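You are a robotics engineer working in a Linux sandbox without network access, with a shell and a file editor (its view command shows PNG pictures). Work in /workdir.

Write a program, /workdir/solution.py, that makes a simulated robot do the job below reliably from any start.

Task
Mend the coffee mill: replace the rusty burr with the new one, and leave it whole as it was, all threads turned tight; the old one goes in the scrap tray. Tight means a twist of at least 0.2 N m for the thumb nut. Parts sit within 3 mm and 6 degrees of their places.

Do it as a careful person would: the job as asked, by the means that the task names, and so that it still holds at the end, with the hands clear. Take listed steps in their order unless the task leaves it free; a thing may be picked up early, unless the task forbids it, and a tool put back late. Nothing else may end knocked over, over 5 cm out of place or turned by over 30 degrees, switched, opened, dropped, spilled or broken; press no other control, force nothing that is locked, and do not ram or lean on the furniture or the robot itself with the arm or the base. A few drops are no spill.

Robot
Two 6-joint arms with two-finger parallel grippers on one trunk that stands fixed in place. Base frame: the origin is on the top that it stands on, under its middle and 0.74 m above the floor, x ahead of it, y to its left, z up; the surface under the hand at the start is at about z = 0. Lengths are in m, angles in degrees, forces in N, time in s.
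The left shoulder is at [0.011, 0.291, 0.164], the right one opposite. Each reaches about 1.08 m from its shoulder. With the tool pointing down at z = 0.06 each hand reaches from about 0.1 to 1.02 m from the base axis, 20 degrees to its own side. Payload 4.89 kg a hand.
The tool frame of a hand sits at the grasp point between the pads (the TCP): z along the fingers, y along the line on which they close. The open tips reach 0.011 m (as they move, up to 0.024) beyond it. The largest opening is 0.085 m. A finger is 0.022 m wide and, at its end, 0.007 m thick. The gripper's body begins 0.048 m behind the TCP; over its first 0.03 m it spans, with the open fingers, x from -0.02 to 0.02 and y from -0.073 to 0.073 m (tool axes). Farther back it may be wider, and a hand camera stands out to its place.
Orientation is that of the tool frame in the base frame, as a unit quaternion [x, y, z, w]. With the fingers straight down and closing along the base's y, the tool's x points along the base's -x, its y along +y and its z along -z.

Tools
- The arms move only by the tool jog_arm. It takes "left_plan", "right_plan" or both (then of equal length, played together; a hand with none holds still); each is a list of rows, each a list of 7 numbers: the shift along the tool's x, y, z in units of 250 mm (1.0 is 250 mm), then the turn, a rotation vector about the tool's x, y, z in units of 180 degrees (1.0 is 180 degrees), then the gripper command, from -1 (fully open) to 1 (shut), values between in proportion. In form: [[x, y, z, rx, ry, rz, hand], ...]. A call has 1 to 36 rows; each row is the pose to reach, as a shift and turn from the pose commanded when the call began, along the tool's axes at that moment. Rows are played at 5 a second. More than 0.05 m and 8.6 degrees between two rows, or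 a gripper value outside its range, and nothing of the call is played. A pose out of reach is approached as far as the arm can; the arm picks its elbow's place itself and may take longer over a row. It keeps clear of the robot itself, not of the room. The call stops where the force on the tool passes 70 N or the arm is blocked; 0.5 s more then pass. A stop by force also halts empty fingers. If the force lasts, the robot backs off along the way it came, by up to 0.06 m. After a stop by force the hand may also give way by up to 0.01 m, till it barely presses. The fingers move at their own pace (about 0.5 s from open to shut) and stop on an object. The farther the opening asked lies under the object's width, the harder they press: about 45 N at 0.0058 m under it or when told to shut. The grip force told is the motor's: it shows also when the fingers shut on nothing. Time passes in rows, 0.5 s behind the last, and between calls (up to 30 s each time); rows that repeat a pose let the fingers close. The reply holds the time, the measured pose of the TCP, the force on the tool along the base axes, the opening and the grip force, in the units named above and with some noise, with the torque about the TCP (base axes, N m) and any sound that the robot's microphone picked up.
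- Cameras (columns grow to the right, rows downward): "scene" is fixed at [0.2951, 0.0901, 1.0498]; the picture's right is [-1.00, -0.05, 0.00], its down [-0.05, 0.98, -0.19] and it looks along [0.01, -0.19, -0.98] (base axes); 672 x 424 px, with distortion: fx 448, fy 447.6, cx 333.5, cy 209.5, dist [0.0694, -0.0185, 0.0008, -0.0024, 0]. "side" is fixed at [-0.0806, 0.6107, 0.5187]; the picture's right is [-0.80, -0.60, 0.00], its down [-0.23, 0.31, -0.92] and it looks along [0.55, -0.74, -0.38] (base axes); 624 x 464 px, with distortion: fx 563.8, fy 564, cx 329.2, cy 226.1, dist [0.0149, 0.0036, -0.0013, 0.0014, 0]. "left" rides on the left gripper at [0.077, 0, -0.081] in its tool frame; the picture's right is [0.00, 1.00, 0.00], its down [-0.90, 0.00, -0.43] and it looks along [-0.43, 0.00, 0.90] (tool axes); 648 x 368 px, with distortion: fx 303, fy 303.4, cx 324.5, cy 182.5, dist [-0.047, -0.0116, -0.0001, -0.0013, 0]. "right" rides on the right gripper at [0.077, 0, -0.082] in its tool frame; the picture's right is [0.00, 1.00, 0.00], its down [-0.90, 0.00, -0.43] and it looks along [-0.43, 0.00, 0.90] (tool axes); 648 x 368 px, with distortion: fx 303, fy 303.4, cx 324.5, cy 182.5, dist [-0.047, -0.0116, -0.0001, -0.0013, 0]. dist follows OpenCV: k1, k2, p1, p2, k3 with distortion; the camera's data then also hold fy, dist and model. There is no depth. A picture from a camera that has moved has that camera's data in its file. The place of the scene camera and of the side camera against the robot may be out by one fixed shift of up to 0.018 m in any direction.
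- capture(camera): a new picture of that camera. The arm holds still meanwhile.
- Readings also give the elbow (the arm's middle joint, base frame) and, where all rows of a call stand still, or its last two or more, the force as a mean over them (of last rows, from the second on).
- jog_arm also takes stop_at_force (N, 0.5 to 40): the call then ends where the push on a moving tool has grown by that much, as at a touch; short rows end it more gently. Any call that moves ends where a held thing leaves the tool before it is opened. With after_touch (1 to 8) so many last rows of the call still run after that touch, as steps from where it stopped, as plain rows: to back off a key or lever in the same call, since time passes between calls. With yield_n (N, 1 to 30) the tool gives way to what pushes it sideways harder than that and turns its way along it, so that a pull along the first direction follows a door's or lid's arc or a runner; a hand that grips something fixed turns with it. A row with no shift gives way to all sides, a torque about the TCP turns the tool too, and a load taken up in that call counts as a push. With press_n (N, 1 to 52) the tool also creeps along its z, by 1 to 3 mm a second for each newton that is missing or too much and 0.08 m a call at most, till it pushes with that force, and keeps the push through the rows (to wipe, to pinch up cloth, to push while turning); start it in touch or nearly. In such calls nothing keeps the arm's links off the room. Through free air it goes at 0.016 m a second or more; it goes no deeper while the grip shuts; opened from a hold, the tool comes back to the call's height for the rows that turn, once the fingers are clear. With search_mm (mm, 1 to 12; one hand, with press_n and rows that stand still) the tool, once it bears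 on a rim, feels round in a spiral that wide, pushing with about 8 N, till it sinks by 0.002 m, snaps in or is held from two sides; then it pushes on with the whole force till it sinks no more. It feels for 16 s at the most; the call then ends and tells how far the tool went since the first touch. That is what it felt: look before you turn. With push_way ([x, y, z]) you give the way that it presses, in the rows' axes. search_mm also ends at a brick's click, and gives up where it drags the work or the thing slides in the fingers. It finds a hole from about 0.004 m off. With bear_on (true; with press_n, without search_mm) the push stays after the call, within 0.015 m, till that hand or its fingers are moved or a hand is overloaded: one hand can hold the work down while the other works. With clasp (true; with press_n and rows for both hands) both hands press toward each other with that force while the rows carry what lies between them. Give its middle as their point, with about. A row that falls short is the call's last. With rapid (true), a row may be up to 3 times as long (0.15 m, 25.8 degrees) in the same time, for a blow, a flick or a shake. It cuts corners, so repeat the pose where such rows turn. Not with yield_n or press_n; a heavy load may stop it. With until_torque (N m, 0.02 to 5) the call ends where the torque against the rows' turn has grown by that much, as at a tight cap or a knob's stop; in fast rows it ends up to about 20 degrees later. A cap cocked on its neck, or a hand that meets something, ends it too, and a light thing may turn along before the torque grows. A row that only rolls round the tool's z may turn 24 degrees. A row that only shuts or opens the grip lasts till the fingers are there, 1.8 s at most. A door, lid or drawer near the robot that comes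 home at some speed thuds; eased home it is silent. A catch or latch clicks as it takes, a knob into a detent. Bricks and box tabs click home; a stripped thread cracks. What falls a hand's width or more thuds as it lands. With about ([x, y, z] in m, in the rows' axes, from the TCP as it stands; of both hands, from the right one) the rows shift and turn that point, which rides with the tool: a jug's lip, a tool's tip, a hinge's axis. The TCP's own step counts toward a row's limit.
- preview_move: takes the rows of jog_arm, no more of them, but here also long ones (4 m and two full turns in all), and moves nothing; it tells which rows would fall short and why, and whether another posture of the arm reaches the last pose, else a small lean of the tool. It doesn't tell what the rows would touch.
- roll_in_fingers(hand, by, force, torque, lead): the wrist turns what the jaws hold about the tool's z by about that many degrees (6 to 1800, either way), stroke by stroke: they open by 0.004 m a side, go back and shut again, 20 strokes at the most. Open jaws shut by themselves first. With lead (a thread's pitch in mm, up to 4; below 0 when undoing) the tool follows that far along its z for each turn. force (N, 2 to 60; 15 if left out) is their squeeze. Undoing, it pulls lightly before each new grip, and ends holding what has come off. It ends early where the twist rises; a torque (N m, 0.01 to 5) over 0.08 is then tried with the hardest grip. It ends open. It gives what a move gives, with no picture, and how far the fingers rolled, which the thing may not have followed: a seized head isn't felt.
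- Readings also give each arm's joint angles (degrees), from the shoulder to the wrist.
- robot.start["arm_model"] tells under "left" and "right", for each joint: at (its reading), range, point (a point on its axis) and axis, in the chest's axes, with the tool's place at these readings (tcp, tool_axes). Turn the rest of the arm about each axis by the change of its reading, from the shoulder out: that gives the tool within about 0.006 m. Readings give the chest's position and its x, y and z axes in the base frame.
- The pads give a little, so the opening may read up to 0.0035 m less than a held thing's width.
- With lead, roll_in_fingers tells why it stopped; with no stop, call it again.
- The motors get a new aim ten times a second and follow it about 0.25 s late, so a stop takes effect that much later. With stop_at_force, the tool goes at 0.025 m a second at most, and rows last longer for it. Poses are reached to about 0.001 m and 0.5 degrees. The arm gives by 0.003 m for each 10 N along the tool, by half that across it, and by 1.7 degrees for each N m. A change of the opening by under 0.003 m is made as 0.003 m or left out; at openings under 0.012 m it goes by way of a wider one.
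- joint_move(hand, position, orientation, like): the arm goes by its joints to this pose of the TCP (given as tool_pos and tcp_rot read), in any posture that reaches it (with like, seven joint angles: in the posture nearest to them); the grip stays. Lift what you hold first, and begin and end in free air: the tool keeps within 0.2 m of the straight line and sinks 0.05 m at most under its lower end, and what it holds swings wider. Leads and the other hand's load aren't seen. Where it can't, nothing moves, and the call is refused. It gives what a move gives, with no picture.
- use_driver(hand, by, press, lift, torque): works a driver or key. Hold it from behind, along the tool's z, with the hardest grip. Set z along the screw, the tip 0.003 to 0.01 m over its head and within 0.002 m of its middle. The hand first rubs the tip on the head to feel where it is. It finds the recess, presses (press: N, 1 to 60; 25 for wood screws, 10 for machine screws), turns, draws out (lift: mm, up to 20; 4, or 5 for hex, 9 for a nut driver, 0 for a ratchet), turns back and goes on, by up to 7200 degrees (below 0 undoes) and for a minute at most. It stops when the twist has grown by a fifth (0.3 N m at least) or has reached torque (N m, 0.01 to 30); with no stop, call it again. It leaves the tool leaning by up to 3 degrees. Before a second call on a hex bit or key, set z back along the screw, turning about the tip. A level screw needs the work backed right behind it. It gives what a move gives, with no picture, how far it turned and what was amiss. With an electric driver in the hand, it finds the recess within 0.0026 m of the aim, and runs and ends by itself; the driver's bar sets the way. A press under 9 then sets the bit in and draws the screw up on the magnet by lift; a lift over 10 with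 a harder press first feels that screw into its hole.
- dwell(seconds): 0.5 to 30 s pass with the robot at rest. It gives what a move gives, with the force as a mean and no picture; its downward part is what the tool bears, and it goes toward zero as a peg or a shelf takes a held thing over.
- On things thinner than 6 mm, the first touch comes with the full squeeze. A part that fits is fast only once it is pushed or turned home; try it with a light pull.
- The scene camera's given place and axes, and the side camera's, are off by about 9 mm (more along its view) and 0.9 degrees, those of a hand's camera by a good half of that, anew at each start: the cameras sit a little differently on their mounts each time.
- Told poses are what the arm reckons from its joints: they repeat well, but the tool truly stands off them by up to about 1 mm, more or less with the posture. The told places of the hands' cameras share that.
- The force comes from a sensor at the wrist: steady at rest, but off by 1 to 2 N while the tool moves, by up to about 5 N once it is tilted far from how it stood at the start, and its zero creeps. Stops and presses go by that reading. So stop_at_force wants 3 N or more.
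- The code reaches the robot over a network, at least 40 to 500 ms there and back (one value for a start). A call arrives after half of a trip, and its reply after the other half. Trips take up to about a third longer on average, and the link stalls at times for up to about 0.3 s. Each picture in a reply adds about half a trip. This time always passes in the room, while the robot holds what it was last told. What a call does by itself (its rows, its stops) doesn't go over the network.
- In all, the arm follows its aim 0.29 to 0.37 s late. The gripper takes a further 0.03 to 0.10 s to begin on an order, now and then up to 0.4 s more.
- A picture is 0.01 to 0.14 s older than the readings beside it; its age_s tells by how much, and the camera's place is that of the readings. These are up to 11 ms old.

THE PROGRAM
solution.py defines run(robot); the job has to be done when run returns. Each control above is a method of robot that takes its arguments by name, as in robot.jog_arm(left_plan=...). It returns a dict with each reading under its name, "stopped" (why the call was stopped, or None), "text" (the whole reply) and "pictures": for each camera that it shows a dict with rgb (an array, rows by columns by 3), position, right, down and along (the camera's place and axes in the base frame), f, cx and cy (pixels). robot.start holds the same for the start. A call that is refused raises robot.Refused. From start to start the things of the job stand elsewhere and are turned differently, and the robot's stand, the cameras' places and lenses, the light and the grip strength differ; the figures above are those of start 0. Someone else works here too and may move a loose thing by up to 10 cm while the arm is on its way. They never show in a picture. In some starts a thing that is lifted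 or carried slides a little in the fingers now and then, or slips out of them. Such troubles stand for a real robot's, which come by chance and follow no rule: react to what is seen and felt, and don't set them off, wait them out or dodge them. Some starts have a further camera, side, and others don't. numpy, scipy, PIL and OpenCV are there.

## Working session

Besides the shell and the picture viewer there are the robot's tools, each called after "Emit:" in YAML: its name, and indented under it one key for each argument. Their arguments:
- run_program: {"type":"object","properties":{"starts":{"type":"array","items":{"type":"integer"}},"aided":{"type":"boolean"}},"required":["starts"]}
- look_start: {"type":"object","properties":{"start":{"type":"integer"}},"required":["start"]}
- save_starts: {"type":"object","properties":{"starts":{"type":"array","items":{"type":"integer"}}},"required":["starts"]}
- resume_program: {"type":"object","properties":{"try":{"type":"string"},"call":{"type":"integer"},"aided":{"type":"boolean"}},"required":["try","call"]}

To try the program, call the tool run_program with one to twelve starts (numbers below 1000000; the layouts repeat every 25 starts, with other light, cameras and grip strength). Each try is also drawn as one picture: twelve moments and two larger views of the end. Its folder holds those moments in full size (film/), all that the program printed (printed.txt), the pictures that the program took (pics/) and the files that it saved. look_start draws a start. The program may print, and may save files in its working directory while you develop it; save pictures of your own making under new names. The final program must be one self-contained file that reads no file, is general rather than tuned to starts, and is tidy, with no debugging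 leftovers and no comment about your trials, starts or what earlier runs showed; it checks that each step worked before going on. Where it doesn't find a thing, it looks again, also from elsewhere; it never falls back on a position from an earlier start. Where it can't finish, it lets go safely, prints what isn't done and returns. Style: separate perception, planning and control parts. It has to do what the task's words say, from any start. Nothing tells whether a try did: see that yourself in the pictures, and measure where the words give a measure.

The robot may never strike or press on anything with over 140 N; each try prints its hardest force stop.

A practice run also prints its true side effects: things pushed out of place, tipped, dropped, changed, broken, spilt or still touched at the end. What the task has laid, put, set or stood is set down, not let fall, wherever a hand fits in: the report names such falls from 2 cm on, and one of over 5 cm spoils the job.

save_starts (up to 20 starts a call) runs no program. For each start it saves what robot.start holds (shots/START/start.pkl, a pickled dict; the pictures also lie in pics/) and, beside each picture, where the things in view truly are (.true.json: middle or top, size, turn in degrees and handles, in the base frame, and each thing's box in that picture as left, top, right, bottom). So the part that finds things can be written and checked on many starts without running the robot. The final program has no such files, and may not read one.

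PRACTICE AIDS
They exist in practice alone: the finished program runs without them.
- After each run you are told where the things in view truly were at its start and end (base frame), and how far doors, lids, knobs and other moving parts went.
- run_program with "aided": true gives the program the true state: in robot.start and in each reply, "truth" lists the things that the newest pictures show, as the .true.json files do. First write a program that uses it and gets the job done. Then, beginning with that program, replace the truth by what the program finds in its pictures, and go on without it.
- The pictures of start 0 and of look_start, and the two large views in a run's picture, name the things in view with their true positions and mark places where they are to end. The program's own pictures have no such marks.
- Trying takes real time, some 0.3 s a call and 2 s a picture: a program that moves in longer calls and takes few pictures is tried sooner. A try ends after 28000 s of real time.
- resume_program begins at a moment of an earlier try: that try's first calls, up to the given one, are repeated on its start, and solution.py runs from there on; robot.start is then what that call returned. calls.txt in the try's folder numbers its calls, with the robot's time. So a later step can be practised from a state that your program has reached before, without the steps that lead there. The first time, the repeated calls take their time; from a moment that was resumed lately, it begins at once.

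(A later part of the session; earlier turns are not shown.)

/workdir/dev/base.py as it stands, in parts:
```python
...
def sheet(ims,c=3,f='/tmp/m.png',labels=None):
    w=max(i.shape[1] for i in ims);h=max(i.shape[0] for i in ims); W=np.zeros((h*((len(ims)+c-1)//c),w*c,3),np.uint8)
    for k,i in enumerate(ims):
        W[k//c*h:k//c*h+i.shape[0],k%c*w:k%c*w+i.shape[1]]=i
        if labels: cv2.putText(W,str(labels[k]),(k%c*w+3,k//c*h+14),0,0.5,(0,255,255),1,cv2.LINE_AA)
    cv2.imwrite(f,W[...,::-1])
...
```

Emit:
run_program:
  starts: [503,508,510,512,513,515,517,518,520,521,522,523]

```text
start 503: the program ran to its end; ended at 528 s after 225 calls; force stops 0; side effects: none; picture: runs/030_start503/film.png
truly, at the start (base frame, m): coffee mill box middle [0.173, -0.205, 0.096], turned -83.0 degrees; new burr middle [0.17, -0.333, 0.014], turned -76.0 degrees; mill hopper middle [0.173, -0.205, 0.116], turned -83.0 degrees; hopper cover middle [0.173, -0.205, 0.152], turned -83.0 degrees; mill crank middle [0.178, -0.247, 0.186], turned -83.0 degrees; thumb nut middle [0.173, -0.205, 0.193], turned -83.0 degrees; scrap tray top [0.16, 0.13, 0.004], turned -90.0 degrees; leaflet middle [0.429, -0.11, 0.133], turned -73.0 degrees
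truly, at the end (base frame, m): coffee mill box middle [0.172, -0.205, 0.096], turned -83.0 degrees; new burr middle [0.172, -0.205, 0.104], turned -85.0 degrees; mill hopper middle [0.172, -0.206, 0.116], turned -84.0 degrees; hopper cover middle [0.172, -0.205, 0.151], turned -84.0 degrees; mill crank middle [0.177, -0.246, 0.186], turned -83.0 degrees; thumb nut middle [0.172, -0.205, 0.193], turned -91.0 degrees; rusty burr middle [0.16, 0.131, 0.018], turned -60.0 degrees; scrap tray top [0.16, 0.13, 0.004], turned -90.0 degrees; scrap tray middle [0.16, 0.13, 0.011], turned -90.0 degrees
The mill is mended.

start 508: the program ran to its end; ended at 514 s after 216 calls; force stops 0; side effects: none; picture: runs/030_start508/film.png
truly, at the start (base frame, m): coffee mill box middle [0.239, -0.248, 0.096], turned -93.0 degrees; new burr middle [0.198, -0.4, 0.014], turned -76.0 degrees; mill hopper middle [0.239, -0.248, 0.116], turned -93.0 degrees; hopper cover middle [0.239, -0.248, 0.152], turned -93.0 degrees; mill crank middle [0.237, -0.289, 0.186], turned -93.0 degrees; thumb nut middle [0.239, -0.248, 0.193], turned -93.0 degrees; scrap tray top [0.26, 0.13, 0.004], turned -90.0 degrees; leaflet middle [0.52, -0.146, 0.133], turned -73.0 degrees
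truly, at the end (base frame, m): coffee mill box middle [0.238, -0.247, 0.096], turned -94.0 degrees; new burr middle [0.238, -0.248, 0.104], turned 101.0 degrees; mill hopper middle [0.239, -0.248, 0.116], turned -94.0 degrees; hopper cover middle [0.238, -0.247, 0.151], turned -94.0 degrees; mill crank middle [0.236, -0.289, 0.186], turned -94.0 degrees; thumb nut middle [0.238, -0.247, 0.193], turned -75.0 degrees; rusty burr middle [0.26, 0.13, 0.018], turned -135.0 degrees; scrap tray top [0.26, 0.13, 0.004], turned -90.0 degrees; scrap tray middle [0.26, 0.13, 0.011], turned -90.0 degrees
The mill is mended.

start 510: the program ran to its end; ended at 446 s after 208 calls; force stops 0; side effects: none; picture: runs/030_start510/film.png
truly, at the start (base frame, m): coffee mill box middle [0.184, -0.124, 0.096], turned -53.0 degrees; new burr middle [0.264, 0.097, 0.014], turned 113.0 degrees; mill hopper middle [0.184, -0.124, 0.116], turned -53.0 degrees; hopper cover middle [0.184, -0.124, 0.152], turned -53.0 degrees; mill crank middle [0.209, -0.157, 0.186], turned -53.0 degrees; thumb nut middle [0.184, -0.124, 0.193], turned -53.0 degrees; scrap tray top [0.36, 0.38, 0.004], turned -90.0 degrees; leaflet middle [0.545, 0.06, 0.133], turned -97.0 degrees
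truly, at the end (base frame, m): coffee mill box middle [0.182, -0.121, 0.096], turned -56.0 degrees; new burr middle [0.183, -0.122, 0.104], turned 101.0 degrees; mill hopper middle [0.183, -0.122, 0.116], turned -58.0 degrees; hopper cover middle [0.182, -0.121, 0.151], turned -57.0 degrees; mill crank middle [0.205, -0.155, 0.186], turned -57.0 degrees; thumb nut middle [0.182, -0.121, 0.193], turned -46.0 degrees; rusty burr middle [0.362, 0.379, 0.018], turned 66.0 degrees; scrap tray top [0.36, 0.38, 0.004], turned -90.0 degrees; scrap tray middle [0.36, 0.38, 0.011], turned -90.0 degrees
The mill is mended.

start 512: the program ran to its end; ended at 461 s after 212 calls; force stops 0; side effects: none; picture: runs/030_start512/film.png
truly, at the start (base frame, m): coffee mill box middle [0.436, -0.131, 0.096], turned -42.0 degrees; new burr middle [0.254, -0.343, 0.014], turned -52.0 degrees; mill hopper middle [0.436, -0.131, 0.116], turned -42.0 degrees; hopper cover middle [0.436, -0.131, 0.152], turned -42.0 degrees; mill crank middle [0.467, -0.16, 0.186], turned -42.0 degrees; thumb nut middle [0.436, -0.131, 0.193], turned -42.0 degrees; scrap tray top [0.36, 0.18, 0.004], turned -90.0 degrees; leaflet middle [0.685, -0.226, 0.133], turned -81.0 degrees; scrap tray middle [0.36, 0.18, 0.011], turned -90.0 degrees
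truly, at the end (base frame, m): coffee mill box middle [0.437, -0.131, 0.096], turned -44.0 degrees; new burr middle [0.438, -0.131, 0.104], turned -35.0 degrees; mill hopper middle [0.438, -0.131, 0.116], turned -49.0 degrees; hopper cover middle [0.437, -0.13, 0.151], turned -44.0 degrees; mill crank middle [0.468, -0.159, 0.186], turned -43.0 degrees; thumb nut middle [0.437, -0.131, 0.193], turned 27.0 degrees; rusty burr middle [0.362, 0.179, 0.018], turned -75.0 degrees; scrap tray top [0.36, 0.18, 0.004], turned -90.0 degrees; scrap tray middle [0.36, 0.18, 0.011], turned -90.0 degrees
Trying again: the thumb nut slipped from the fingers.
The mill is mended.

start 513: the program ran to its end; ended at 491 s after 231 calls; force stops 0; side effects: none; picture: runs/030_start513/film.png
truly, at the start (base frame, m): coffee mill box middle [0.146, -0.064, 0.096], turned -87.0 degrees; new burr middle [0.303, -0.325, 0.014], turned 66.0 degrees; mill hopper middle [0.146, -0.064, 0.116], turned -87.0 degrees; hopper cover middle [0.146, -0.064, 0.152], turned -87.0 degrees; mill crank middle [0.148, -0.106, 0.186], turned -87.0 degrees; thumb nut middle [0.146, -0.064, 0.193], turned -87.0 degrees; scrap tray top [0.21, 0.18, 0.004], turned -90.0 degrees; leaflet middle [0.458, -0.254, 0.133], turned -94.0 degrees; scrap tray middle [0.21, 0.18, 0.011], turned -90.0 degrees
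truly, at the end (base frame, m): coffee mill box middle [0.146, -0.064, 0.096], turned -88.0 degrees; new burr middle [0.147, -0.065, 0.104], turned 45.0 degrees; mill hopper middle [0.147, -0.066, 0.116], turned -90.0 degrees; hopper cover middle [0.147, -0.065, 0.151], turned -87.0 degrees; mill crank middle [0.148, -0.105, 0.186], turned -88.0 degrees; thumb nut middle [0.146, -0.064, 0.193], turned -46.0 degrees; rusty burr middle [0.21, 0.179, 0.018], turned 15.0 degrees; scrap tray top [0.21, 0.18, 0.004], turned -90.0 degrees; scrap tray middle [0.21, 0.18, 0.011], turned -90.0 degrees
Trying again: the new burr did not show where it was expected.
The mill is mended.

start 515: the program ran to its end; ended at 434 s after 206 calls; force stops 0; side effects: none; picture: runs/030_start515/film.png
truly, at the start (base frame, m): coffee mill box middle [0.241, -0.047, 0.096], turned -93.0 degrees; new burr middle [0.344, -0.399, 0.014], turned 130.0 degrees; mill hopper middle [0.241, -0.047, 0.116], turned -93.0 degrees; hopper cover middle [0.241, -0.047, 0.152], turned -93.0 degrees; mill crank middle [0.239, -0.089, 0.186], turned -93.0 degrees; thumb nut middle [0.241, -0.047, 0.193], turned -93.0 degrees; scrap tray top [0.36, 0.23, 0.004], turned -90.0 degrees; leaflet middle [0.694, -0.194, 0.133], turned -85.0 degrees; scrap tray middle [0.36, 0.23, 0.011], turned -90.0 degrees
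truly, at the end (base frame, m): coffee mill box middle [0.24, -0.047, 0.096], turned -92.0 degrees; new burr middle [0.239, -0.047, 0.104], turned 98.0 degrees; mill hopper middle [0.239, -0.047, 0.116], turned -93.0 degrees; hopper cover middle [0.239, -0.048, 0.151], turned -92.0 degrees; mill crank middle [0.238, -0.088, 0.186], turned -92.0 degrees; thumb nut middle [0.24, -0.047, 0.193], turned 130.0 degrees; rusty burr middle [0.361, 0.23, 0.018], turned -135.0 degrees; scrap tray top [0.36, 0.23, 0.004], turned -90.0 degrees; scrap tray middle [0.36, 0.23, 0.011], turned -90.0 degrees
The mill is mended.

start 517: the program ran to its end; ended at 599 s after 262 calls; force stops 0; side effects: none; picture: runs/030_start517/film.png
truly, at the start (base frame, m): coffee mill box middle [0.252, -0.063, 0.096], turned -151.0 degrees; new burr middle [0.205, -0.402, 0.014], turned -124.0 degrees; mill hopper middle [0.252, -0.063, 0.116], turned -151.0 degrees; hopper cover middle [0.252, -0.063, 0.152], turned -151.0 degrees; mill crank middle [0.216, -0.083, 0.186], turned -151.0 degrees; thumb nut middle [0.252, -0.063, 0.193], turned -151.0 degrees; scrap tray top [0.26, 0.23, 0.004], turned -90.0 degrees; leaflet middle [0.505, -0.174, 0.133], turned -80.0 degrees
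truly, at the end (base frame, m): coffee mill box middle [0.252, -0.064, 0.096], turned -152.0 degrees; new burr middle [0.251, -0.064, 0.104], turned -141.0 degrees; mill hopper middle [0.251, -0.063, 0.116], turned -153.0 degrees; hopper cover middle [0.251, -0.064, 0.151], turned -153.0 degrees; mill crank middle [0.215, -0.084, 0.186], turned -152.0 degrees; thumb nut middle [0.252, -0.064, 0.193], turned 68.0 degrees; rusty burr middle [0.261, 0.23, 0.018], turned -179.0 degrees; scrap tray top [0.26, 0.23, 0.004], turned -90.0 degrees; scrap tray middle [0.26, 0.23, 0.011], turned -90.0 degrees
Trying again: the cover has moved.
The mill is mended.

start 518: the program ran to its end; ended at 426 s after 213 calls; force stops 0; side effects: none; picture: runs/030_start518/film.png
truly, at the start (base frame, m): coffee mill box middle [0.284, -0.235, 0.096], turned -109.0 degrees; new burr middle [0.074, -0.094, 0.014], turned -67.0 degrees; mill hopper middle [0.284, -0.235, 0.116], turned -109.0 degrees; hopper cover middle [0.284, -0.235, 0.152], turned -109.0 degrees; mill crank middle [0.27, -0.275, 0.186], turned -109.0 degrees; thumb nut middle [0.284, -0.235, 0.193], turned -109.0 degrees; scrap tray top [0.21, 0.23, 0.004], turned -90.0 degrees; leaflet middle [0.55, -0.196, 0.133], turned -95.0 degrees
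truly, at the end (base frame, m): coffee mill box middle [0.284, -0.235, 0.096], turned -109.0 degrees; new burr middle [0.285, -0.235, 0.104], turned -27.0 degrees; mill hopper middle [0.284, -0.235, 0.116], turned -111.0 degrees; hopper cover middle [0.284, -0.235, 0.152], turned -109.0 degrees; mill crank middle [0.272, -0.274, 0.186], turned -108.0 degrees; thumb nut middle [0.284, -0.235, 0.193], turned 126.0 degrees; rusty burr middle [0.211, 0.23, 0.018], turned -135.0 degrees; scrap tray top [0.21, 0.23, 0.004], turned -90.0 degrees; scrap tray middle [0.21, 0.23, 0.011], turned -90.0 degrees
The mill is mended.

start 520: the program ran to its end; ended at 475 s after 209 calls; force stops 0; side effects: none; picture: runs/030_start520/film.png
truly, at the start (base frame, m): coffee mill box middle [0.269, -0.154, 0.096], turned -69.0 degrees; new burr middle [0.048, -0.24, 0.014], turned -161.0 degrees; mill hopper middle [0.269, -0.154, 0.116], turned -69.0 degrees; hopper cover middle [0.269, -0.154, 0.152], turned -69.0 degrees; mill crank middle [0.283, -0.193, 0.186], turned -69.0 degrees; thumb nut middle [0.269, -0.154, 0.193], turned -69.0 degrees; scrap tray top [0.26, 0.18, 0.004], turned -90.0 degrees; leaflet middle [0.511, -0.101, 0.133], turned -89.0 degrees
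truly, at the end (base frame, m): coffee mill box middle [0.268, -0.155, 0.096], turned -70.0 degrees; new burr middle [0.267, -0.155, 0.104], turned -127.0 degrees; mill hopper middle [0.267, -0.153, 0.116], turned -69.0 degrees; hopper cover middle [0.267, -0.155, 0.151], turned -70.0 degrees; mill crank middle [0.282, -0.193, 0.186], turned -70.0 degrees; thumb nut middle [0.268, -0.155, 0.193], turned -86.0 degrees; rusty burr middle [0.26, 0.181, 0.018], turned 90.0 degrees; scrap tray top [0.26, 0.18, 0.004], turned -90.0 degrees; scrap tray middle [0.26, 0.18, 0.011], turned -90.0 degrees
The mill is mended.

start 521: the program ran to its end; ended at 442 s after 211 calls; force stops 0; side effects: none; picture: runs/030_start521/film.png
truly, at the start (base frame, m): coffee mill box middle [0.347, -0.085, 0.096], turned -83.0 degrees; new burr middle [0.22, -0.196, 0.014], turned 112.0 degrees; mill hopper middle [0.347, -0.085, 0.116], turned -83.0 degrees; hopper cover middle [0.347, -0.085, 0.152], turned -83.0 degrees; mill crank middle [0.352, -0.126, 0.186], turned -83.0 degrees; thumb nut middle [0.347, -0.085, 0.193], turned -83.0 degrees; scrap tray top [0.31, 0.23, 0.004], turned -90.0 degrees; leaflet middle [0.636, -0.003, 0.133], turned -79.0 degrees; scrap tray middle [0.31, 0.23, 0.011], turned -90.0 degrees
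truly, at the end (base frame, m): coffee mill box middle [0.348, -0.084, 0.096], turned -84.0 degrees; new burr middle [0.348, -0.083, 0.104], turned 116.0 degrees; mill hopper middle [0.349, -0.083, 0.116], turned -83.0 degrees; hopper cover middle [0.348, -0.084, 0.152], turned -84.0 degrees; mill crank middle [0.354, -0.125, 0.186], turned -82.0 degrees; thumb nut middle [0.348, -0.084, 0.193], turned -12.0 degrees; rusty burr middle [0.31, 0.231, 0.018], turned -150.0 degrees; scrap tray top [0.31, 0.23, 0.004], turned -90.0 degrees; scrap tray middle [0.31, 0.23, 0.011], turned -90.0 degrees
The mill is mended.

start 522: the program ran to its end; ended at 489 s after 211 calls; force stops 0; side effects: none; picture: runs/030_start522/film.png
truly, at the start (base frame, m): coffee mill box middle [0.209, -0.077, 0.096], turned -148.0 degrees; new burr middle [0.266, -0.206, 0.014], turned 57.0 degrees; mill hopper middle [0.209, -0.077, 0.116], turned -148.0 degrees; hopper cover middle [0.209, -0.077, 0.152], turned -148.0 degrees; mill crank middle [0.173, -0.099, 0.186], turned -148.0 degrees; thumb nut middle [0.209, -0.077, 0.193], turned -148.0 degrees; scrap tray top [0.21, 0.23, 0.004], turned -90.0 degrees; leaflet middle [0.549, -0.195, 0.133], turned -90.0 degrees
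truly, at the end (base frame, m): coffee mill box middle [0.208, -0.077, 0.096], turned -148.0 degrees; new burr middle [0.208, -0.077, 0.104], turned 45.0 degrees; mill hopper middle [0.207, -0.077, 0.116], turned -147.0 degrees; hopper cover middle [0.207, -0.077, 0.151], turned -148.0 degrees; mill crank middle [0.173, -0.099, 0.186], turned -148.0 degrees; thumb nut middle [0.208, -0.077, 0.193], turned 80.0 degrees; rusty burr middle [0.21, 0.23, 0.018], turned -165.0 degrees; scrap tray top [0.21, 0.23, 0.004], turned -90.0 degrees; scrap tray middle [0.21, 0.23, 0.011], turned -90.0 degrees
The mill is mended.

start 523: the program ran to its end; ended at 472 s after 201 calls; force stops 0; side effects: none; picture: runs/030_start523/film.png
truly, at the start (base frame, m): coffee mill box middle [0.244, -0.189, 0.096], turned -62.0 degrees; new burr middle [0.271, -0.011, 0.014], turned 57.0 degrees; mill hopper middle [0.244, -0.189, 0.116], turned -62.0 degrees; hopper cover middle [0.244, -0.189, 0.152], turned -62.0 degrees; mill crank middle [0.264, -0.226, 0.186], turned -62.0 degrees; thumb nut middle [0.244, -0.189, 0.193], turned -62.0 degrees; scrap tray top [0.31, 0.23, 0.004], turned -90.0 degrees; leaflet middle [0.658, -0.179, 0.133], turned -93.0 degrees
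truly, at the end (base frame, m): coffee mill box middle [0.243, -0.189, 0.096], turned -62.0 degrees; new burr middle [0.243, -0.189, 0.104], turned 69.0 degrees; mill hopper middle [0.243, -0.188, 0.116], turned -62.0 degrees; hopper cover middle [0.243, -0.189, 0.151], turned -62.0 degrees; mill crank middle [0.263, -0.225, 0.186], turned -62.0 degrees; thumb nut middle [0.243, -0.189, 0.193], turned -28.0 degrees; rusty burr middle [0.31, 0.23, 0.018], turned -60.0 degrees; scrap tray top [0.31, 0.23, 0.004], turned -90.0 degrees; scrap tray middle [0.31, 0.23, 0.011], turned -90.0 degrees
The mill is mended.
```

View /workdir/runs/030_start512/film.png

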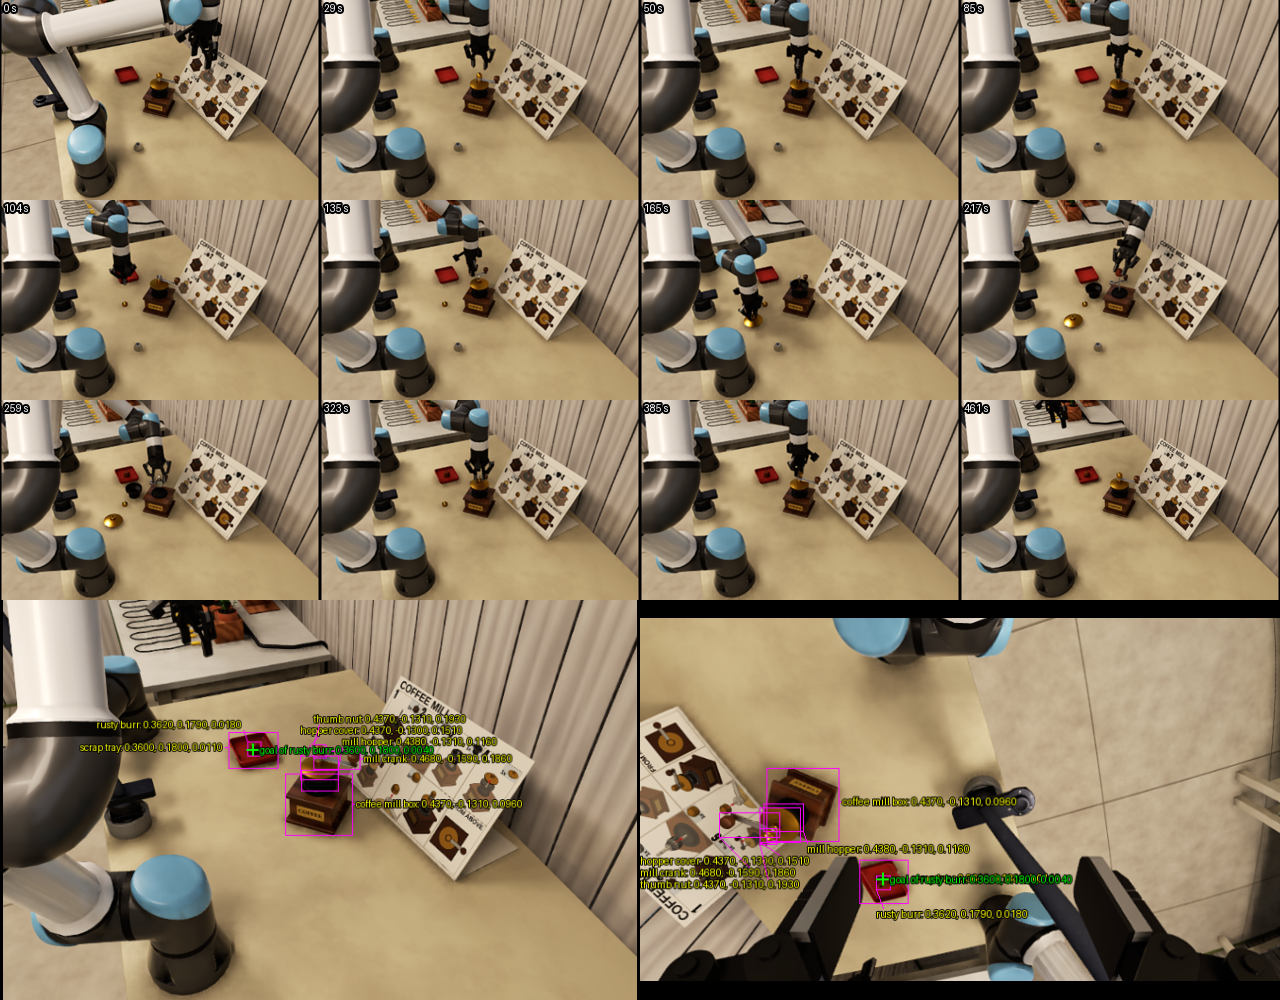

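Emit:
run_program:
  starts: [600,601,602,604,605,606,607,609,611,616,619,624]

```text
start 600: the program ran to its end; ended at 483 s after 209 calls; force stops 0; side effects: none; picture: runs/031_start600/film.png
truly, at the start (base frame, m): coffee mill box middle [0.381, -0.092, 0.096], turned -53.0 degrees; new burr middle [0.244, -0.097, 0.014], turned -157.0 degrees; mill hopper middle [0.381, -0.092, 0.116], turned -53.0 degrees; hopper cover middle [0.381, -0.092, 0.152], turned -53.0 degrees; mill crank middle [0.406, -0.125, 0.186], turned -53.0 degrees; thumb nut middle [0.381, -0.092, 0.193], turned -53.0 degrees; scrap tray top [0.31, 0.18, 0.004], turned -90.0 degrees; leaflet middle [0.611, -0.25, 0.133], turned -97.0 degrees
truly, at the end (base frame, m): coffee mill box middle [0.381, -0.092, 0.096], turned -53.0 degrees; new burr middle [0.381, -0.091, 0.104], turned -149.0 degrees; mill hopper middle [0.38, -0.092, 0.116], turned -53.0 degrees; hopper cover middle [0.38, -0.092, 0.151], turned -53.0 degrees; mill crank middle [0.405, -0.126, 0.186], turned -56.0 degrees; thumb nut middle [0.381, -0.092, 0.193], turned -118.0 degrees; rusty burr middle [0.311, 0.181, 0.018], turned 45.0 degrees; scrap tray top [0.31, 0.18, 0.004], turned -90.0 degrees; scrap tray middle [0.31, 0.18, 0.011], turned -90.0 degrees
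The mill is mended.

start 601: the program ran to its end; ended at 558 s after 234 calls; force stops 0; side effects: none; picture: runs/031_start601/film.png
truly, at the start (base frame, m): coffee mill box middle [0.386, -0.182, 0.096], turned -52.0 degrees; new burr middle [0.336, -0.321, 0.014], turned 129.0 degrees; mill hopper middle [0.386, -0.182, 0.116], turned -52.0 degrees; hopper cover middle [0.386, -0.182, 0.152], turned -52.0 degrees; mill crank middle [0.412, -0.215, 0.186], turned -52.0 degrees; thumb nut middle [0.386, -0.182, 0.193], turned -52.0 degrees; scrap tray top [0.36, 0.13, 0.004], turned -90.0 degrees; scrap tray middle [0.36, 0.13, 0.011], turned -90.0 degrees
truly, at the end (base frame, m): coffee mill box middle [0.386, -0.181, 0.096], turned -51.0 degrees; new burr middle [0.387, -0.18, 0.104], turned 136.0 degrees; mill hopper middle [0.387, -0.182, 0.116], turned -53.0 degrees; hopper cover middle [0.387, -0.181, 0.151], turned -52.0 degrees; mill crank middle [0.412, -0.213, 0.186], turned -52.0 degrees; thumb nut middle [0.386, -0.181, 0.193], turned -123.0 degrees; rusty burr middle [0.359, 0.13, 0.018], turned 135.0 degrees; scrap tray top [0.36, 0.13, 0.004], turned -90.0 degrees; scrap tray middle [0.36, 0.13, 0.011], turned -90.0 degrees
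Trying again: the thumb nut slipped from the fingers.
The mill is mended.

start 602: the program ran to its end; ended at 488 s after 214 calls; force stops 0; side effects: none; picture: runs/031_start602/film.png
truly, at the start (base frame, m): coffee mill box middle [0.316, -0.086, 0.096], turned -110.0 degrees; new burr middle [0.214, -0.231, 0.014], turned 68.0 degrees; mill hopper middle [0.316, -0.086, 0.116], turned -110.0 degrees; hopper cover middle [0.316, -0.086, 0.152], turned -110.0 degrees; mill crank middle [0.301, -0.125, 0.186], turned -110.0 degrees; thumb nut middle [0.316, -0.086, 0.193], turned -110.0 degrees; scrap tray top [0.21, 0.23, 0.004], turned -90.0 degrees; leaflet middle [0.538, -0.214, 0.133], turned -83.0 degrees
truly, at the end (base frame, m): coffee mill box middle [0.317, -0.085, 0.096], turned -111.0 degrees; new burr middle [0.317, -0.085, 0.104], turned 63.0 degrees; mill hopper middle [0.317, -0.084, 0.116], turned -107.0 degrees; hopper cover middle [0.317, -0.085, 0.152], turned -107.0 degrees; mill crank middle [0.303, -0.124, 0.186], turned -110.0 degrees; thumb nut middle [0.317, -0.085, 0.193], turned 82.0 degrees; rusty burr middle [0.211, 0.231, 0.018], turned -165.0 degrees; scrap tray top [0.21, 0.23, 0.004], turned -90.0 degrees; scrap tray middle [0.21, 0.23, 0.011], turned -90.0 degrees
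The mill is mended.

start 604: the program ran to its end; ended at 444 s after 219 calls; force stops 0; side effects: none; picture: runs/031_start604/film.png
truly, at the start (base frame, m): coffee mill box middle [0.189, -0.14, 0.096], turned -94.0 degrees; new burr middle [0.332, -0.251, 0.014], turned -90.0 degrees; mill hopper middle [0.189, -0.14, 0.116], turned -94.0 degrees; hopper cover middle [0.189, -0.14, 0.152], turned -94.0 degrees; mill crank middle [0.186, -0.182, 0.186], turned -94.0 degrees; thumb nut middle [0.189, -0.14, 0.193], turned -94.0 degrees; scrap tray top [0.26, 0.18, 0.004], turned -90.0 degrees; leaflet middle [0.549, -0.251, 0.133], turned -92.0 degrees
truly, at the end (base frame, m): coffee mill box middle [0.188, -0.14, 0.096], turned -93.0 degrees; new burr middle [0.188, -0.14, 0.104], turned -109.0 degrees; mill hopper middle [0.187, -0.14, 0.116], turned -90.0 degrees; hopper cover middle [0.188, -0.14, 0.151], turned -93.0 degrees; mill crank middle [0.187, -0.181, 0.186], turned -92.0 degrees; thumb nut middle [0.188, -0.14, 0.193], turned -59.0 degrees; rusty burr middle [0.258, 0.18, 0.018], turned -105.0 degrees; scrap tray top [0.26, 0.18, 0.004], turned -90.0 degrees; scrap tray middle [0.26, 0.18, 0.011], turned -90.0 degrees
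Trying again: the rusty burr could not be reached: the fingers met something.
The mill is mended.

start 605: the program ran to its end; ended at 439 s after 214 calls; force stops 0; side effects: none; picture: runs/031_start605/film.png
truly, at the start (base frame, m): coffee mill box middle [0.377, -0.014, 0.096], turned -94.0 degrees; new burr middle [0.272, -0.3, 0.014], turned 130.0 degrees; mill hopper middle [0.377, -0.014, 0.116], turned -94.0 degrees; hopper cover middle [0.377, -0.014, 0.152], turned -94.0 degrees; mill crank middle [0.374, -0.056, 0.186], turned -94.0 degrees; thumb nut middle [0.377, -0.014, 0.193], turned -94.0 degrees; scrap tray top [0.31, 0.18, 0.004], turned -90.0 degrees; leaflet middle [0.661, -0.068, 0.133], turned -86.0 degrees; scrap tray middle [0.31, 0.18, 0.011], turned -90.0 degrees
truly, at the end (base frame, m): coffee mill box middle [0.377, -0.014, 0.096], turned -94.0 degrees; new burr middle [0.377, -0.014, 0.104], turned 125.0 degrees; mill hopper middle [0.377, -0.013, 0.116], turned -87.0 degrees; hopper cover middle [0.377, -0.014, 0.151], turned -94.0 degrees; mill crank middle [0.375, -0.055, 0.186], turned -93.0 degrees; thumb nut middle [0.377, -0.014, 0.193], turned -34.0 degrees; rusty burr middle [0.312, 0.18, 0.018], turned -180.0 degrees; scrap tray top [0.31, 0.18, 0.004], turned -90.0 degrees; scrap tray middle [0.31, 0.18, 0.011], turned -90.0 degrees
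The mill is mended.

start 606: the program ran to its end; ended at 686 s after 296 calls; force stops 0; side effects: none; picture: runs/031_start606/film.png
truly, at the start (base frame, m): coffee mill box middle [0.29, -0.137, 0.096], turned -119.0 degrees; new burr middle [0.192, -0.359, 0.014], turned 125.0 degrees; mill hopper middle [0.29, -0.137, 0.116], turned -119.0 degrees; hopper cover middle [0.29, -0.137, 0.152], turned -119.0 degrees; mill crank middle [0.27, -0.174, 0.186], turned -119.0 degrees; thumb nut middle [0.29, -0.137, 0.193], turned -119.0 degrees; scrap tray top [0.26, 0.18, 0.004], turned -90.0 degrees; leaflet middle [0.526, -0.069, 0.133], turned -81.0 degrees
truly, at the end (base frame, m): coffee mill box middle [0.299, -0.11, 0.096], turned -41.0 degrees; new burr middle [0.299, -0.111, 0.104], turned 128.0 degrees; mill hopper middle [0.3, -0.111, 0.116], turned 177.0 degrees; hopper cover middle [0.299, -0.111, 0.152], turned -42.0 degrees; mill crank middle [0.331, -0.136, 0.186], turned -40.0 degrees; thumb nut middle [0.299, -0.11, 0.193], turned -65.0 degrees; rusty burr middle [0.26, 0.179, 0.018], turned 60.0 degrees; scrap tray top [0.26, 0.18, 0.004], turned -90.0 degrees; scrap tray middle [0.26, 0.18, 0.011], turned -90.0 degrees
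Trying again: the thumb nut slipped from the fingers.
Trying again: the mill box has moved.
Trying again: the crank has moved.
Trying again: the hopper slipped from the fingers.
Trying again: the crank slipped from the fingers.
The mill is mended.

start 607: the program ran to its end; ended at 457 s after 209 calls; force stops 0; side effects: none; picture: runs/031_start607/film.png
truly, at the start (base frame, m): coffee mill box middle [0.363, -0.077, 0.096], turned -92.0 degrees; new burr middle [0.233, -0.155, 0.014], turned 2.0 degrees; mill hopper middle [0.363, -0.077, 0.116], turned -92.0 degrees; hopper cover middle [0.363, -0.077, 0.152], turned -92.0 degrees; mill crank middle [0.362, -0.119, 0.186], turned -92.0 degrees; thumb nut middle [0.363, -0.077, 0.193], turned -92.0 degrees; scrap tray top [0.31, 0.28, 0.004], turned -90.0 degrees; leaflet middle [0.588, -0.08, 0.133], turned -94.0 degrees
truly, at the end (base frame, m): coffee mill box middle [0.363, -0.078, 0.096], turned -93.0 degrees; new burr middle [0.363, -0.077, 0.104], turned -1.0 degrees; mill hopper middle [0.363, -0.078, 0.116], turned -93.0 degrees; hopper cover middle [0.363, -0.078, 0.151], turned -94.0 degrees; mill crank middle [0.362, -0.119, 0.186], turned -92.0 degrees; thumb nut middle [0.363, -0.078, 0.193], turned 155.0 degrees; rusty burr middle [0.311, 0.279, 0.018], turned -149.0 degrees; scrap tray top [0.31, 0.28, 0.004], turned -90.0 degrees; scrap tray middle [0.31, 0.28, 0.011], turned -90.0 degrees
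The mill is mended.

start 609: the program ran to its end; ended at 446 s after 209 calls; force stops 0; side effects: none; picture: runs/031_start609/film.png
truly, at the start (base frame, m): coffee mill box middle [0.388, -0.038, 0.096], turned -98.0 degrees; new burr middle [0.273, -0.163, 0.014], turned 156.0 degrees; mill hopper middle [0.388, -0.038, 0.116], turned -98.0 degrees; hopper cover middle [0.388, -0.038, 0.152], turned -98.0 degrees; mill crank middle [0.383, -0.08, 0.186], turned -98.0 degrees; thumb nut middle [0.388, -0.038, 0.193], turned -98.0 degrees; scrap tray top [0.31, 0.23, 0.004], turned -90.0 degrees; leaflet middle [0.632, -0.115, 0.133], turned -99.0 degrees
truly, at the end (base frame, m): coffee mill box middle [0.388, -0.038, 0.096], turned -98.0 degrees; new burr middle [0.388, -0.038, 0.104], turned 163.0 degrees; mill hopper middle [0.389, -0.037, 0.116], turned -99.0 degrees; hopper cover middle [0.388, -0.038, 0.151], turned -98.0 degrees; mill crank middle [0.382, -0.079, 0.186], turned -98.0 degrees; thumb nut middle [0.388, -0.038, 0.193], turned -22.0 degrees; rusty burr middle [0.309, 0.231, 0.018], turned -165.0 degrees; scrap tray top [0.31, 0.23, 0.004], turned -90.0 degrees; scrap tray middle [0.31, 0.23, 0.011], turned -90.0 degrees
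The mill is mended.

start 611: the program ran to its end; ended at 547 s after 213 calls; force stops 0; side effects: none; picture: runs/031_start611/film.png
truly, at the start (base frame, m): coffee mill box middle [0.2, -0.182, 0.096], turned -77.0 degrees; new burr middle [0.217, -0.347, 0.014], turned -151.0 degrees; mill hopper middle [0.2, -0.182, 0.116], turned -77.0 degrees; hopper cover middle [0.2, -0.182, 0.152], turned -77.0 degrees; mill crank middle [0.21, -0.222, 0.186], turned -77.0 degrees; thumb nut middle [0.2, -0.182, 0.193], turned -77.0 degrees; scrap tray top [0.26, 0.23, 0.004], turned -90.0 degrees; leaflet middle [0.48, -0.18, 0.133], turned -81.0 degrees
truly, at the end (base frame, m): coffee mill box middle [0.2, -0.182, 0.096], turned -77.0 degrees; mill hopper middle [0.199, -0.182, 0.116], turned -74.0 degrees; hopper cover middle [0.199, -0.182, 0.151], turned -77.0 degrees; mill crank middle [0.209, -0.222, 0.186], turned -77.0 degrees; thumb nut middle [0.2, -0.182, 0.193], turned -93.0 degrees; rusty burr middle [0.26, 0.229, 0.018], turned -75.0 degrees; scrap tray top [0.26, 0.23, 0.004], turned -90.0 degrees; scrap tray middle [0.26, 0.23, 0.011], turned -90.0 degrees
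The mill is mended.

start 616: the program ran to its end; ended at 495 s after 235 calls; force stops 0; side effects: none; picture: runs/031_start616/film.png
truly, at the start (base frame, m): coffee mill box middle [0.348, -0.181, 0.096], turned -125.0 degrees; new burr middle [0.29, -0.31, 0.014], turned 83.0 degrees; mill hopper middle [0.348, -0.181, 0.116], turned -125.0 degrees; hopper cover middle [0.348, -0.181, 0.152], turned -125.0 degrees; mill crank middle [0.324, -0.215, 0.186], turned -125.0 degrees; thumb nut middle [0.348, -0.181, 0.193], turned -125.0 degrees; scrap tray top [0.31, 0.13, 0.004], turned -90.0 degrees; leaflet middle [0.594, -0.194, 0.133], turned -94.0 degrees
truly, at the end (base frame, m): coffee mill box middle [0.348, -0.181, 0.096], turned -125.0 degrees; new burr middle [0.348, -0.182, 0.104], turned 94.0 degrees; mill hopper middle [0.347, -0.181, 0.116], turned -125.0 degrees; hopper cover middle [0.348, -0.182, 0.151], turned -126.0 degrees; mill crank middle [0.325, -0.215, 0.186], turned -125.0 degrees; thumb nut middle [0.348, -0.181, 0.193], turned -7.0 degrees; rusty burr middle [0.31, 0.13, 0.018], turned 150.0 degrees; scrap tray top [0.31, 0.13, 0.004], turned -90.0 degrees; scrap tray middle [0.31, 0.13, 0.011], turned -90.0 degrees
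Trying again: the rusty burr could not be reached: the fingers met something.
Trying again: the rusty burr could not be reached: the fingers met something.
The mill is mended.

start 619: the program ran to its end; ended at 527 s after 220 calls; force stops 0; side effects: none; picture: runs/031_start619/film.png
truly, at the start (base frame, m): coffee mill box middle [0.301, -0.127, 0.096], turned -61.0 degrees; new burr middle [0.138, -0.1, 0.014], turned 127.0 degrees; mill hopper middle [0.301, -0.127, 0.116], turned -61.0 degrees; hopper cover middle [0.301, -0.127, 0.152], turned -61.0 degrees; mill crank middle [0.322, -0.164, 0.186], turned -61.0 degrees; thumb nut middle [0.301, -0.127, 0.193], turned -61.0 degrees; scrap tray top [0.26, 0.23, 0.004], turned -90.0 degrees; leaflet middle [0.537, -0.006, 0.133], turned -84.0 degrees
truly, at the end (base frame, m): coffee mill box middle [0.302, -0.127, 0.096], turned -61.0 degrees; mill hopper middle [0.303, -0.128, 0.116], turned -58.0 degrees; hopper cover middle [0.302, -0.128, 0.151], turned -61.0 degrees; mill crank middle [0.323, -0.163, 0.186], turned -60.0 degrees; thumb nut middle [0.302, -0.127, 0.193], turned -20.0 degrees; rusty burr middle [0.261, 0.23, 0.018], turned 115.0 degrees; scrap tray top [0.26, 0.23, 0.004], turned -90.0 degrees; scrap tray middle [0.26, 0.23, 0.011], turned -90.0 degrees
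Trying again: the new burr has moved.
The mill is mended.

start 624: the program ran to its end; ended at 514 s after 249 calls; force stops 0; side effects: none; picture: runs/031_start624/film.png
truly, at the start (base frame, m): coffee mill box middle [0.274, -0.146, 0.096], turned -114.0 degrees; new burr middle [0.2, -0.285, 0.014], turned 127.0 degrees; mill hopper middle [0.274, -0.146, 0.116], turned -114.0 degrees; hopper cover middle [0.274, -0.146, 0.152], turned -114.0 degrees; mill crank middle [0.257, -0.184, 0.186], turned -114.0 degrees; thumb nut middle [0.274, -0.146, 0.193], turned -114.0 degrees; scrap tray top [0.21, 0.23, 0.004], turned -90.0 degrees; leaflet middle [0.52, -0.152, 0.133], turned -80.0 degrees
truly, at the end (base frame, m): coffee mill box middle [0.272, -0.145, 0.096], turned -114.0 degrees; new burr middle [0.272, -0.145, 0.104], turned 119.0 degrees; mill hopper middle [0.272, -0.144, 0.116], turned -118.0 degrees; hopper cover middle [0.272, -0.145, 0.151], turned -114.0 degrees; mill crank middle [0.256, -0.183, 0.186], turned -114.0 degrees; thumb nut middle [0.272, -0.145, 0.193], turned 125.0 degrees; rusty burr middle [0.211, 0.231, 0.018], turned -151.0 degrees; scrap tray top [0.21, 0.23, 0.004], turned -90.0 degrees; scrap tray middle [0.21, 0.23, 0.011], turned -90.0 degrees
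The mill is mended.
```

```bash
cd /workdir; md5sum solution.py; grep -l "rusty burr could not" runs/*/printed.txt | tr '\n' ' '; echo; ls runs/031_start616 runs/031_start616/film | tr '\n' ' '; ls runs/031_start616/pics | sed -n '1,60p' | grep png | tr '\n' ' '; echo; sed -n '88,100p' runs/031_start616/calls.txt | cut -c1-200
```

```text
09a361c4d3968b155cf00983e3401c19  solution.py
runs/031_start604/printed.txt runs/031_start616/printed.txt 
runs/031_start616: calls.txt film film.png pics printed.txt solution.py  runs/031_start616/film: 00_0s.png 01_29s.png 02_50s.png 03_83s.png 04_110s.png 05_133s.png 06_175s.png 07_210s.png 08_268s.png 09_343s.png 10_402s.png 11_495s.png 000_left.png 000_right.png 000_scene.png 000_side.png 002_left.png 006_left.png 009_left.png 011_left.png 014_left.png 016_left.png 019_left.png 021_left.png 053_left.png 059_left.png 061_left.png 065_left.png 071_left.png 077_left.png 079_left.png 082_left.png 089_left.png 094_left.png 097_left.png 099_left.png 106_left.png 112_left.png 114_left.png 119_left.png 121_left.png 126_left.png 
88 186.6 s jog_arm
89 186.6 s capture
90 189.4 s jog_arm
91 189.5 s capture
92 195.5 s jog_arm
93 198.8 s jog_arm
94 201.5 s jog_arm
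95 201.5 s capture
96 203.9 s jog_arm
97 204.0 s capture
98 210.1 s jog_arm
99 213.3 s jog_arm
100 215.6 s jog_arm
```

View /workdir/runs/031_start606/film.png

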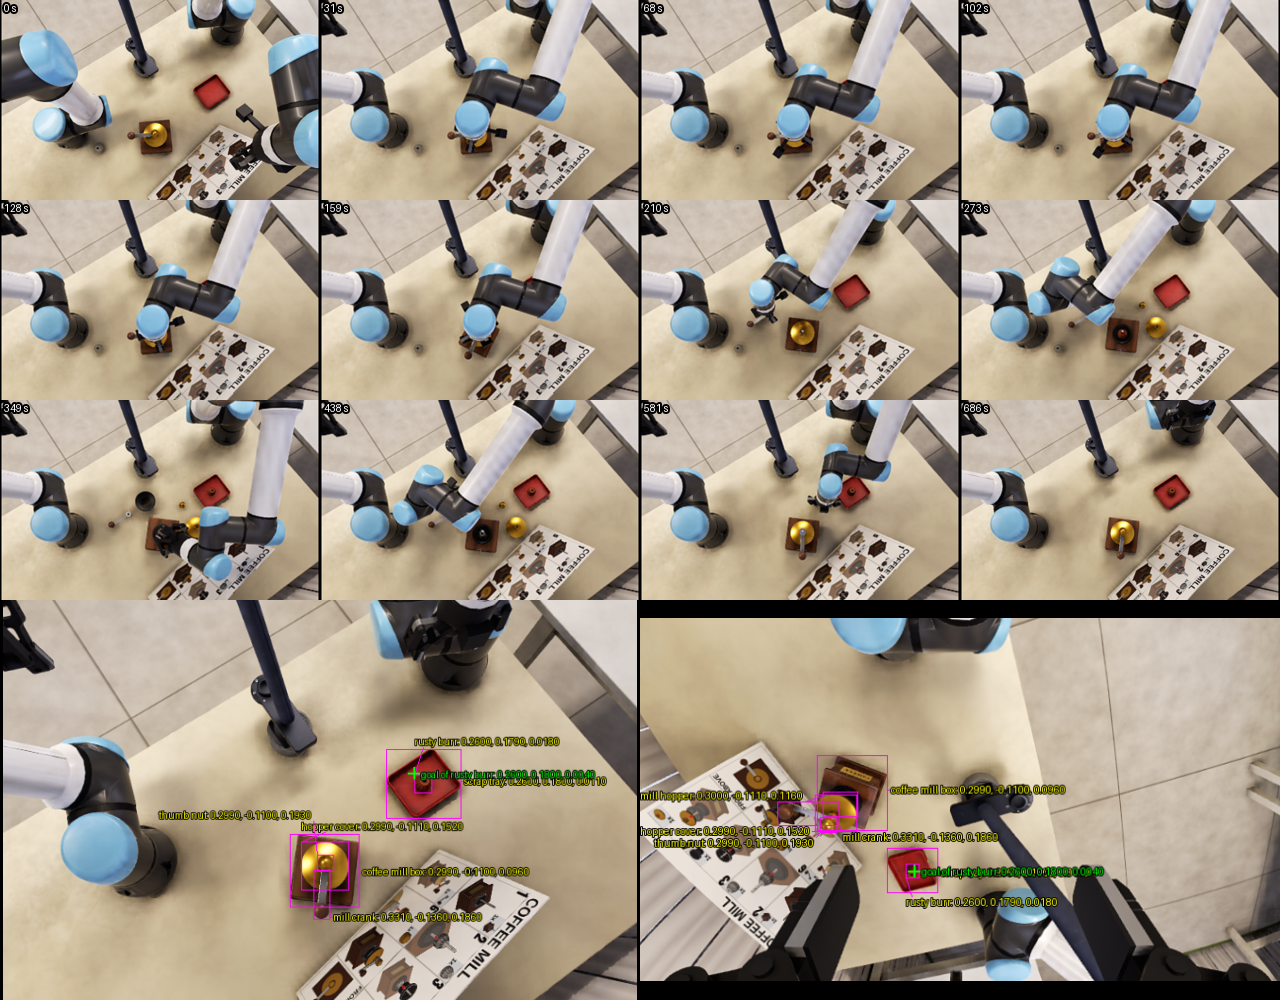

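```bash
cd /workdir && python3 - <<'E'
exec(open('/workdir/dev/base.py').read())
ims=[];L=[]
def add(d,fs):
    for f in fs: ims.append(cv2.resize(cv2.imread(f)[::-1,::-1,::-1],None,fx=0.48,fy=0.48,interpolation=cv2.INTER_AREA)); L.append(d+' '+os.path.basename(f)[:3])
P=lambda d,a,b:[f for f in sorted(glob.glob(f'/workdir/runs/031_start{d}/pics/*_left.png')) if a<=int(os.path.basename(f)[:3])<=b]
add('606',P('606',13,100)[:8]); add('611',P('611',108,128)[:4]); add('619',P('619',116,136)[:4])
sheet(ims,4,labels=L)
E
dev/build.sh src/e_job.py dev/rec.py
```

```text
2211 solution.py
```

View /tmp/m.png

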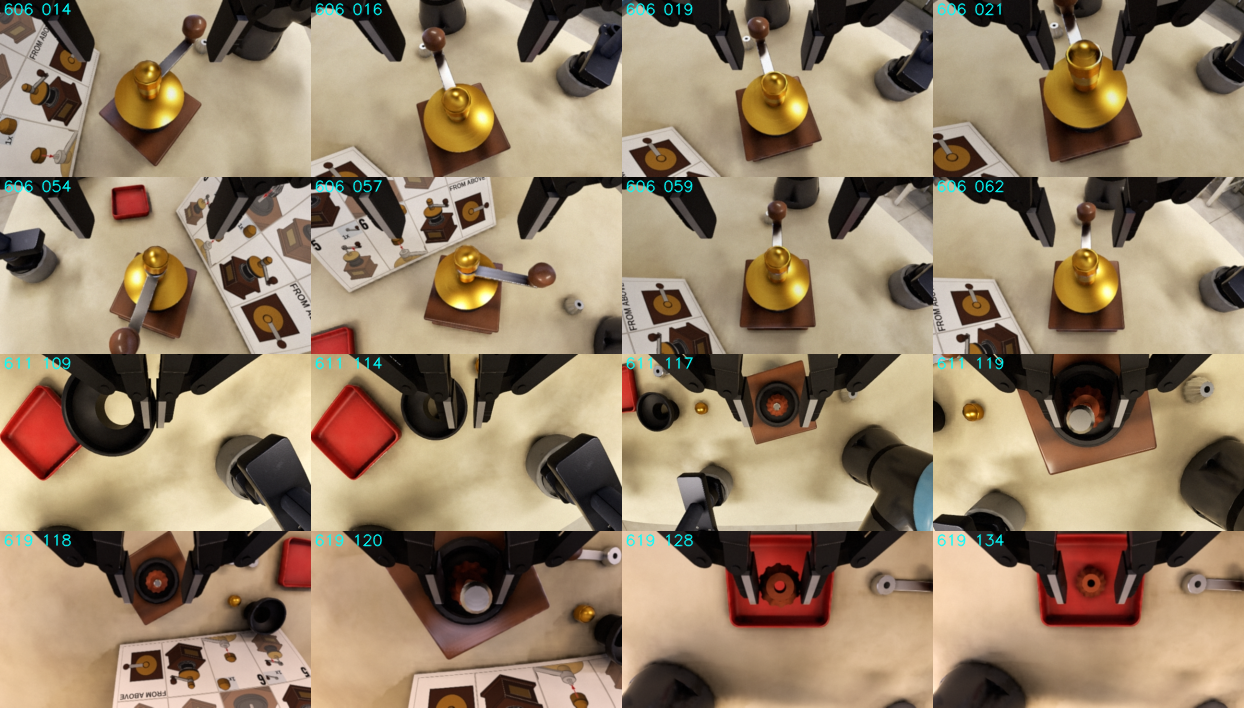

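Emit:
run_program:
  starts: [606,616,604]
  aided: true

```text
start 606: the program ran to its end; ended at 596 s after 248 calls; force stops 0; side effects: none; picture: runs/032_start606/film.png
truly, at the start (base frame, m): coffee mill box middle [0.29, -0.137, 0.096], turned -119.0 degrees; new burr middle [0.192, -0.359, 0.014], turned 125.0 degrees; mill hopper middle [0.29, -0.137, 0.116], turned -119.0 degrees; hopper cover middle [0.29, -0.137, 0.152], turned -119.0 degrees; mill crank middle [0.27, -0.174, 0.186], turned -119.0 degrees; thumb nut middle [0.29, -0.137, 0.193], turned -119.0 degrees; scrap tray top [0.26, 0.18, 0.004], turned -90.0 degrees; leaflet middle [0.526, -0.069, 0.133], turned -81.0 degrees
truly, at the end (base frame, m): coffee mill box middle [0.291, -0.138, 0.096], turned -119.0 degrees; new burr middle [0.291, -0.138, 0.104], turned 123.0 degrees; mill hopper middle [0.292, -0.139, 0.116], turned -76.0 degrees; hopper cover middle [0.291, -0.138, 0.151], turned -119.0 degrees; mill crank middle [0.272, -0.174, 0.186], turned -118.0 degrees; thumb nut middle [0.291, -0.138, 0.193], turned 111.0 degrees; rusty burr middle [0.261, 0.179, 0.018], turned -166.0 degrees; scrap tray top [0.26, 0.18, 0.004], turned -90.0 degrees; scrap tray middle [0.26, 0.18, 0.011], turned -90.0 degrees
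[106] Trying again: the new burr did not show where it was expected.
[144] Trying again: the hopper slipped from the fingers.
[246] The mill is mended.

start 616: the program ran to its end; ended at 461 s after 222 calls; force stops 0; side effects: none; picture: runs/032_start616/film.png
truly, at the start (base frame, m): coffee mill box middle [0.348, -0.181, 0.096], turned -125.0 degrees; new burr middle [0.29, -0.31, 0.014], turned 83.0 degrees; mill hopper middle [0.348, -0.181, 0.116], turned -125.0 degrees; hopper cover middle [0.348, -0.181, 0.152], turned -125.0 degrees; mill crank middle [0.324, -0.215, 0.186], turned -125.0 degrees; thumb nut middle [0.348, -0.181, 0.193], turned -125.0 degrees; scrap tray top [0.31, 0.13, 0.004], turned -90.0 degrees; leaflet middle [0.594, -0.194, 0.133], turned -94.0 degrees
truly, at the end (base frame, m): coffee mill box middle [0.349, -0.181, 0.096], turned -125.0 degrees; new burr middle [0.349, -0.182, 0.104], turned 96.0 degrees; mill hopper middle [0.347, -0.181, 0.116], turned -125.0 degrees; hopper cover middle [0.349, -0.182, 0.151], turned -125.0 degrees; mill crank middle [0.325, -0.215, 0.186], turned -125.0 degrees; thumb nut middle [0.349, -0.181, 0.193], turned -48.0 degrees; rusty burr middle [0.311, 0.129, 0.018], turned -165.0 degrees; scrap tray top [0.31, 0.13, 0.004], turned -90.0 degrees; scrap tray middle [0.31, 0.13, 0.011], turned -90.0 degrees
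[220] The mill is mended.

start 604: the program ran to its end; ended at 610 s after 287 calls; force stops 0; side effects: none; picture: runs/032_start604/film.png
truly, at the start (base frame, m): coffee mill box middle [0.189, -0.14, 0.096], turned -94.0 degrees; new burr middle [0.332, -0.251, 0.014], turned -90.0 degrees; mill hopper middle [0.189, -0.14, 0.116], turned -94.0 degrees; hopper cover middle [0.189, -0.14, 0.152], turned -94.0 degrees; mill crank middle [0.186, -0.182, 0.186], turned -94.0 degrees; thumb nut middle [0.189, -0.14, 0.193], turned -94.0 degrees; scrap tray top [0.26, 0.18, 0.004], turned -90.0 degrees; leaflet middle [0.549, -0.251, 0.133], turned -92.0 degrees
truly, at the end (base frame, m): coffee mill box middle [0.188, -0.141, 0.096], turned -94.0 degrees; new burr middle [0.188, -0.141, 0.104], turned -109.0 degrees; mill hopper middle [0.188, -0.14, 0.116], turned -94.0 degrees; hopper cover middle [0.187, -0.141, 0.151], turned -89.0 degrees; mill crank middle [0.186, -0.182, 0.186], turned -93.0 degrees; thumb nut middle [0.188, -0.141, 0.193], turned 140.0 degrees; rusty burr middle [0.259, 0.18, 0.018], turned 15.0 degrees; scrap tray top [0.26, 0.18, 0.004], turned -90.0 degrees; scrap tray middle [0.26, 0.18, 0.011], turned -90.0 degrees
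[97] Trying again: the rusty burr slipped from the fingers.
[191] Trying again: the thumb nut slipped from the fingers.
[285] The mill is mended.
```

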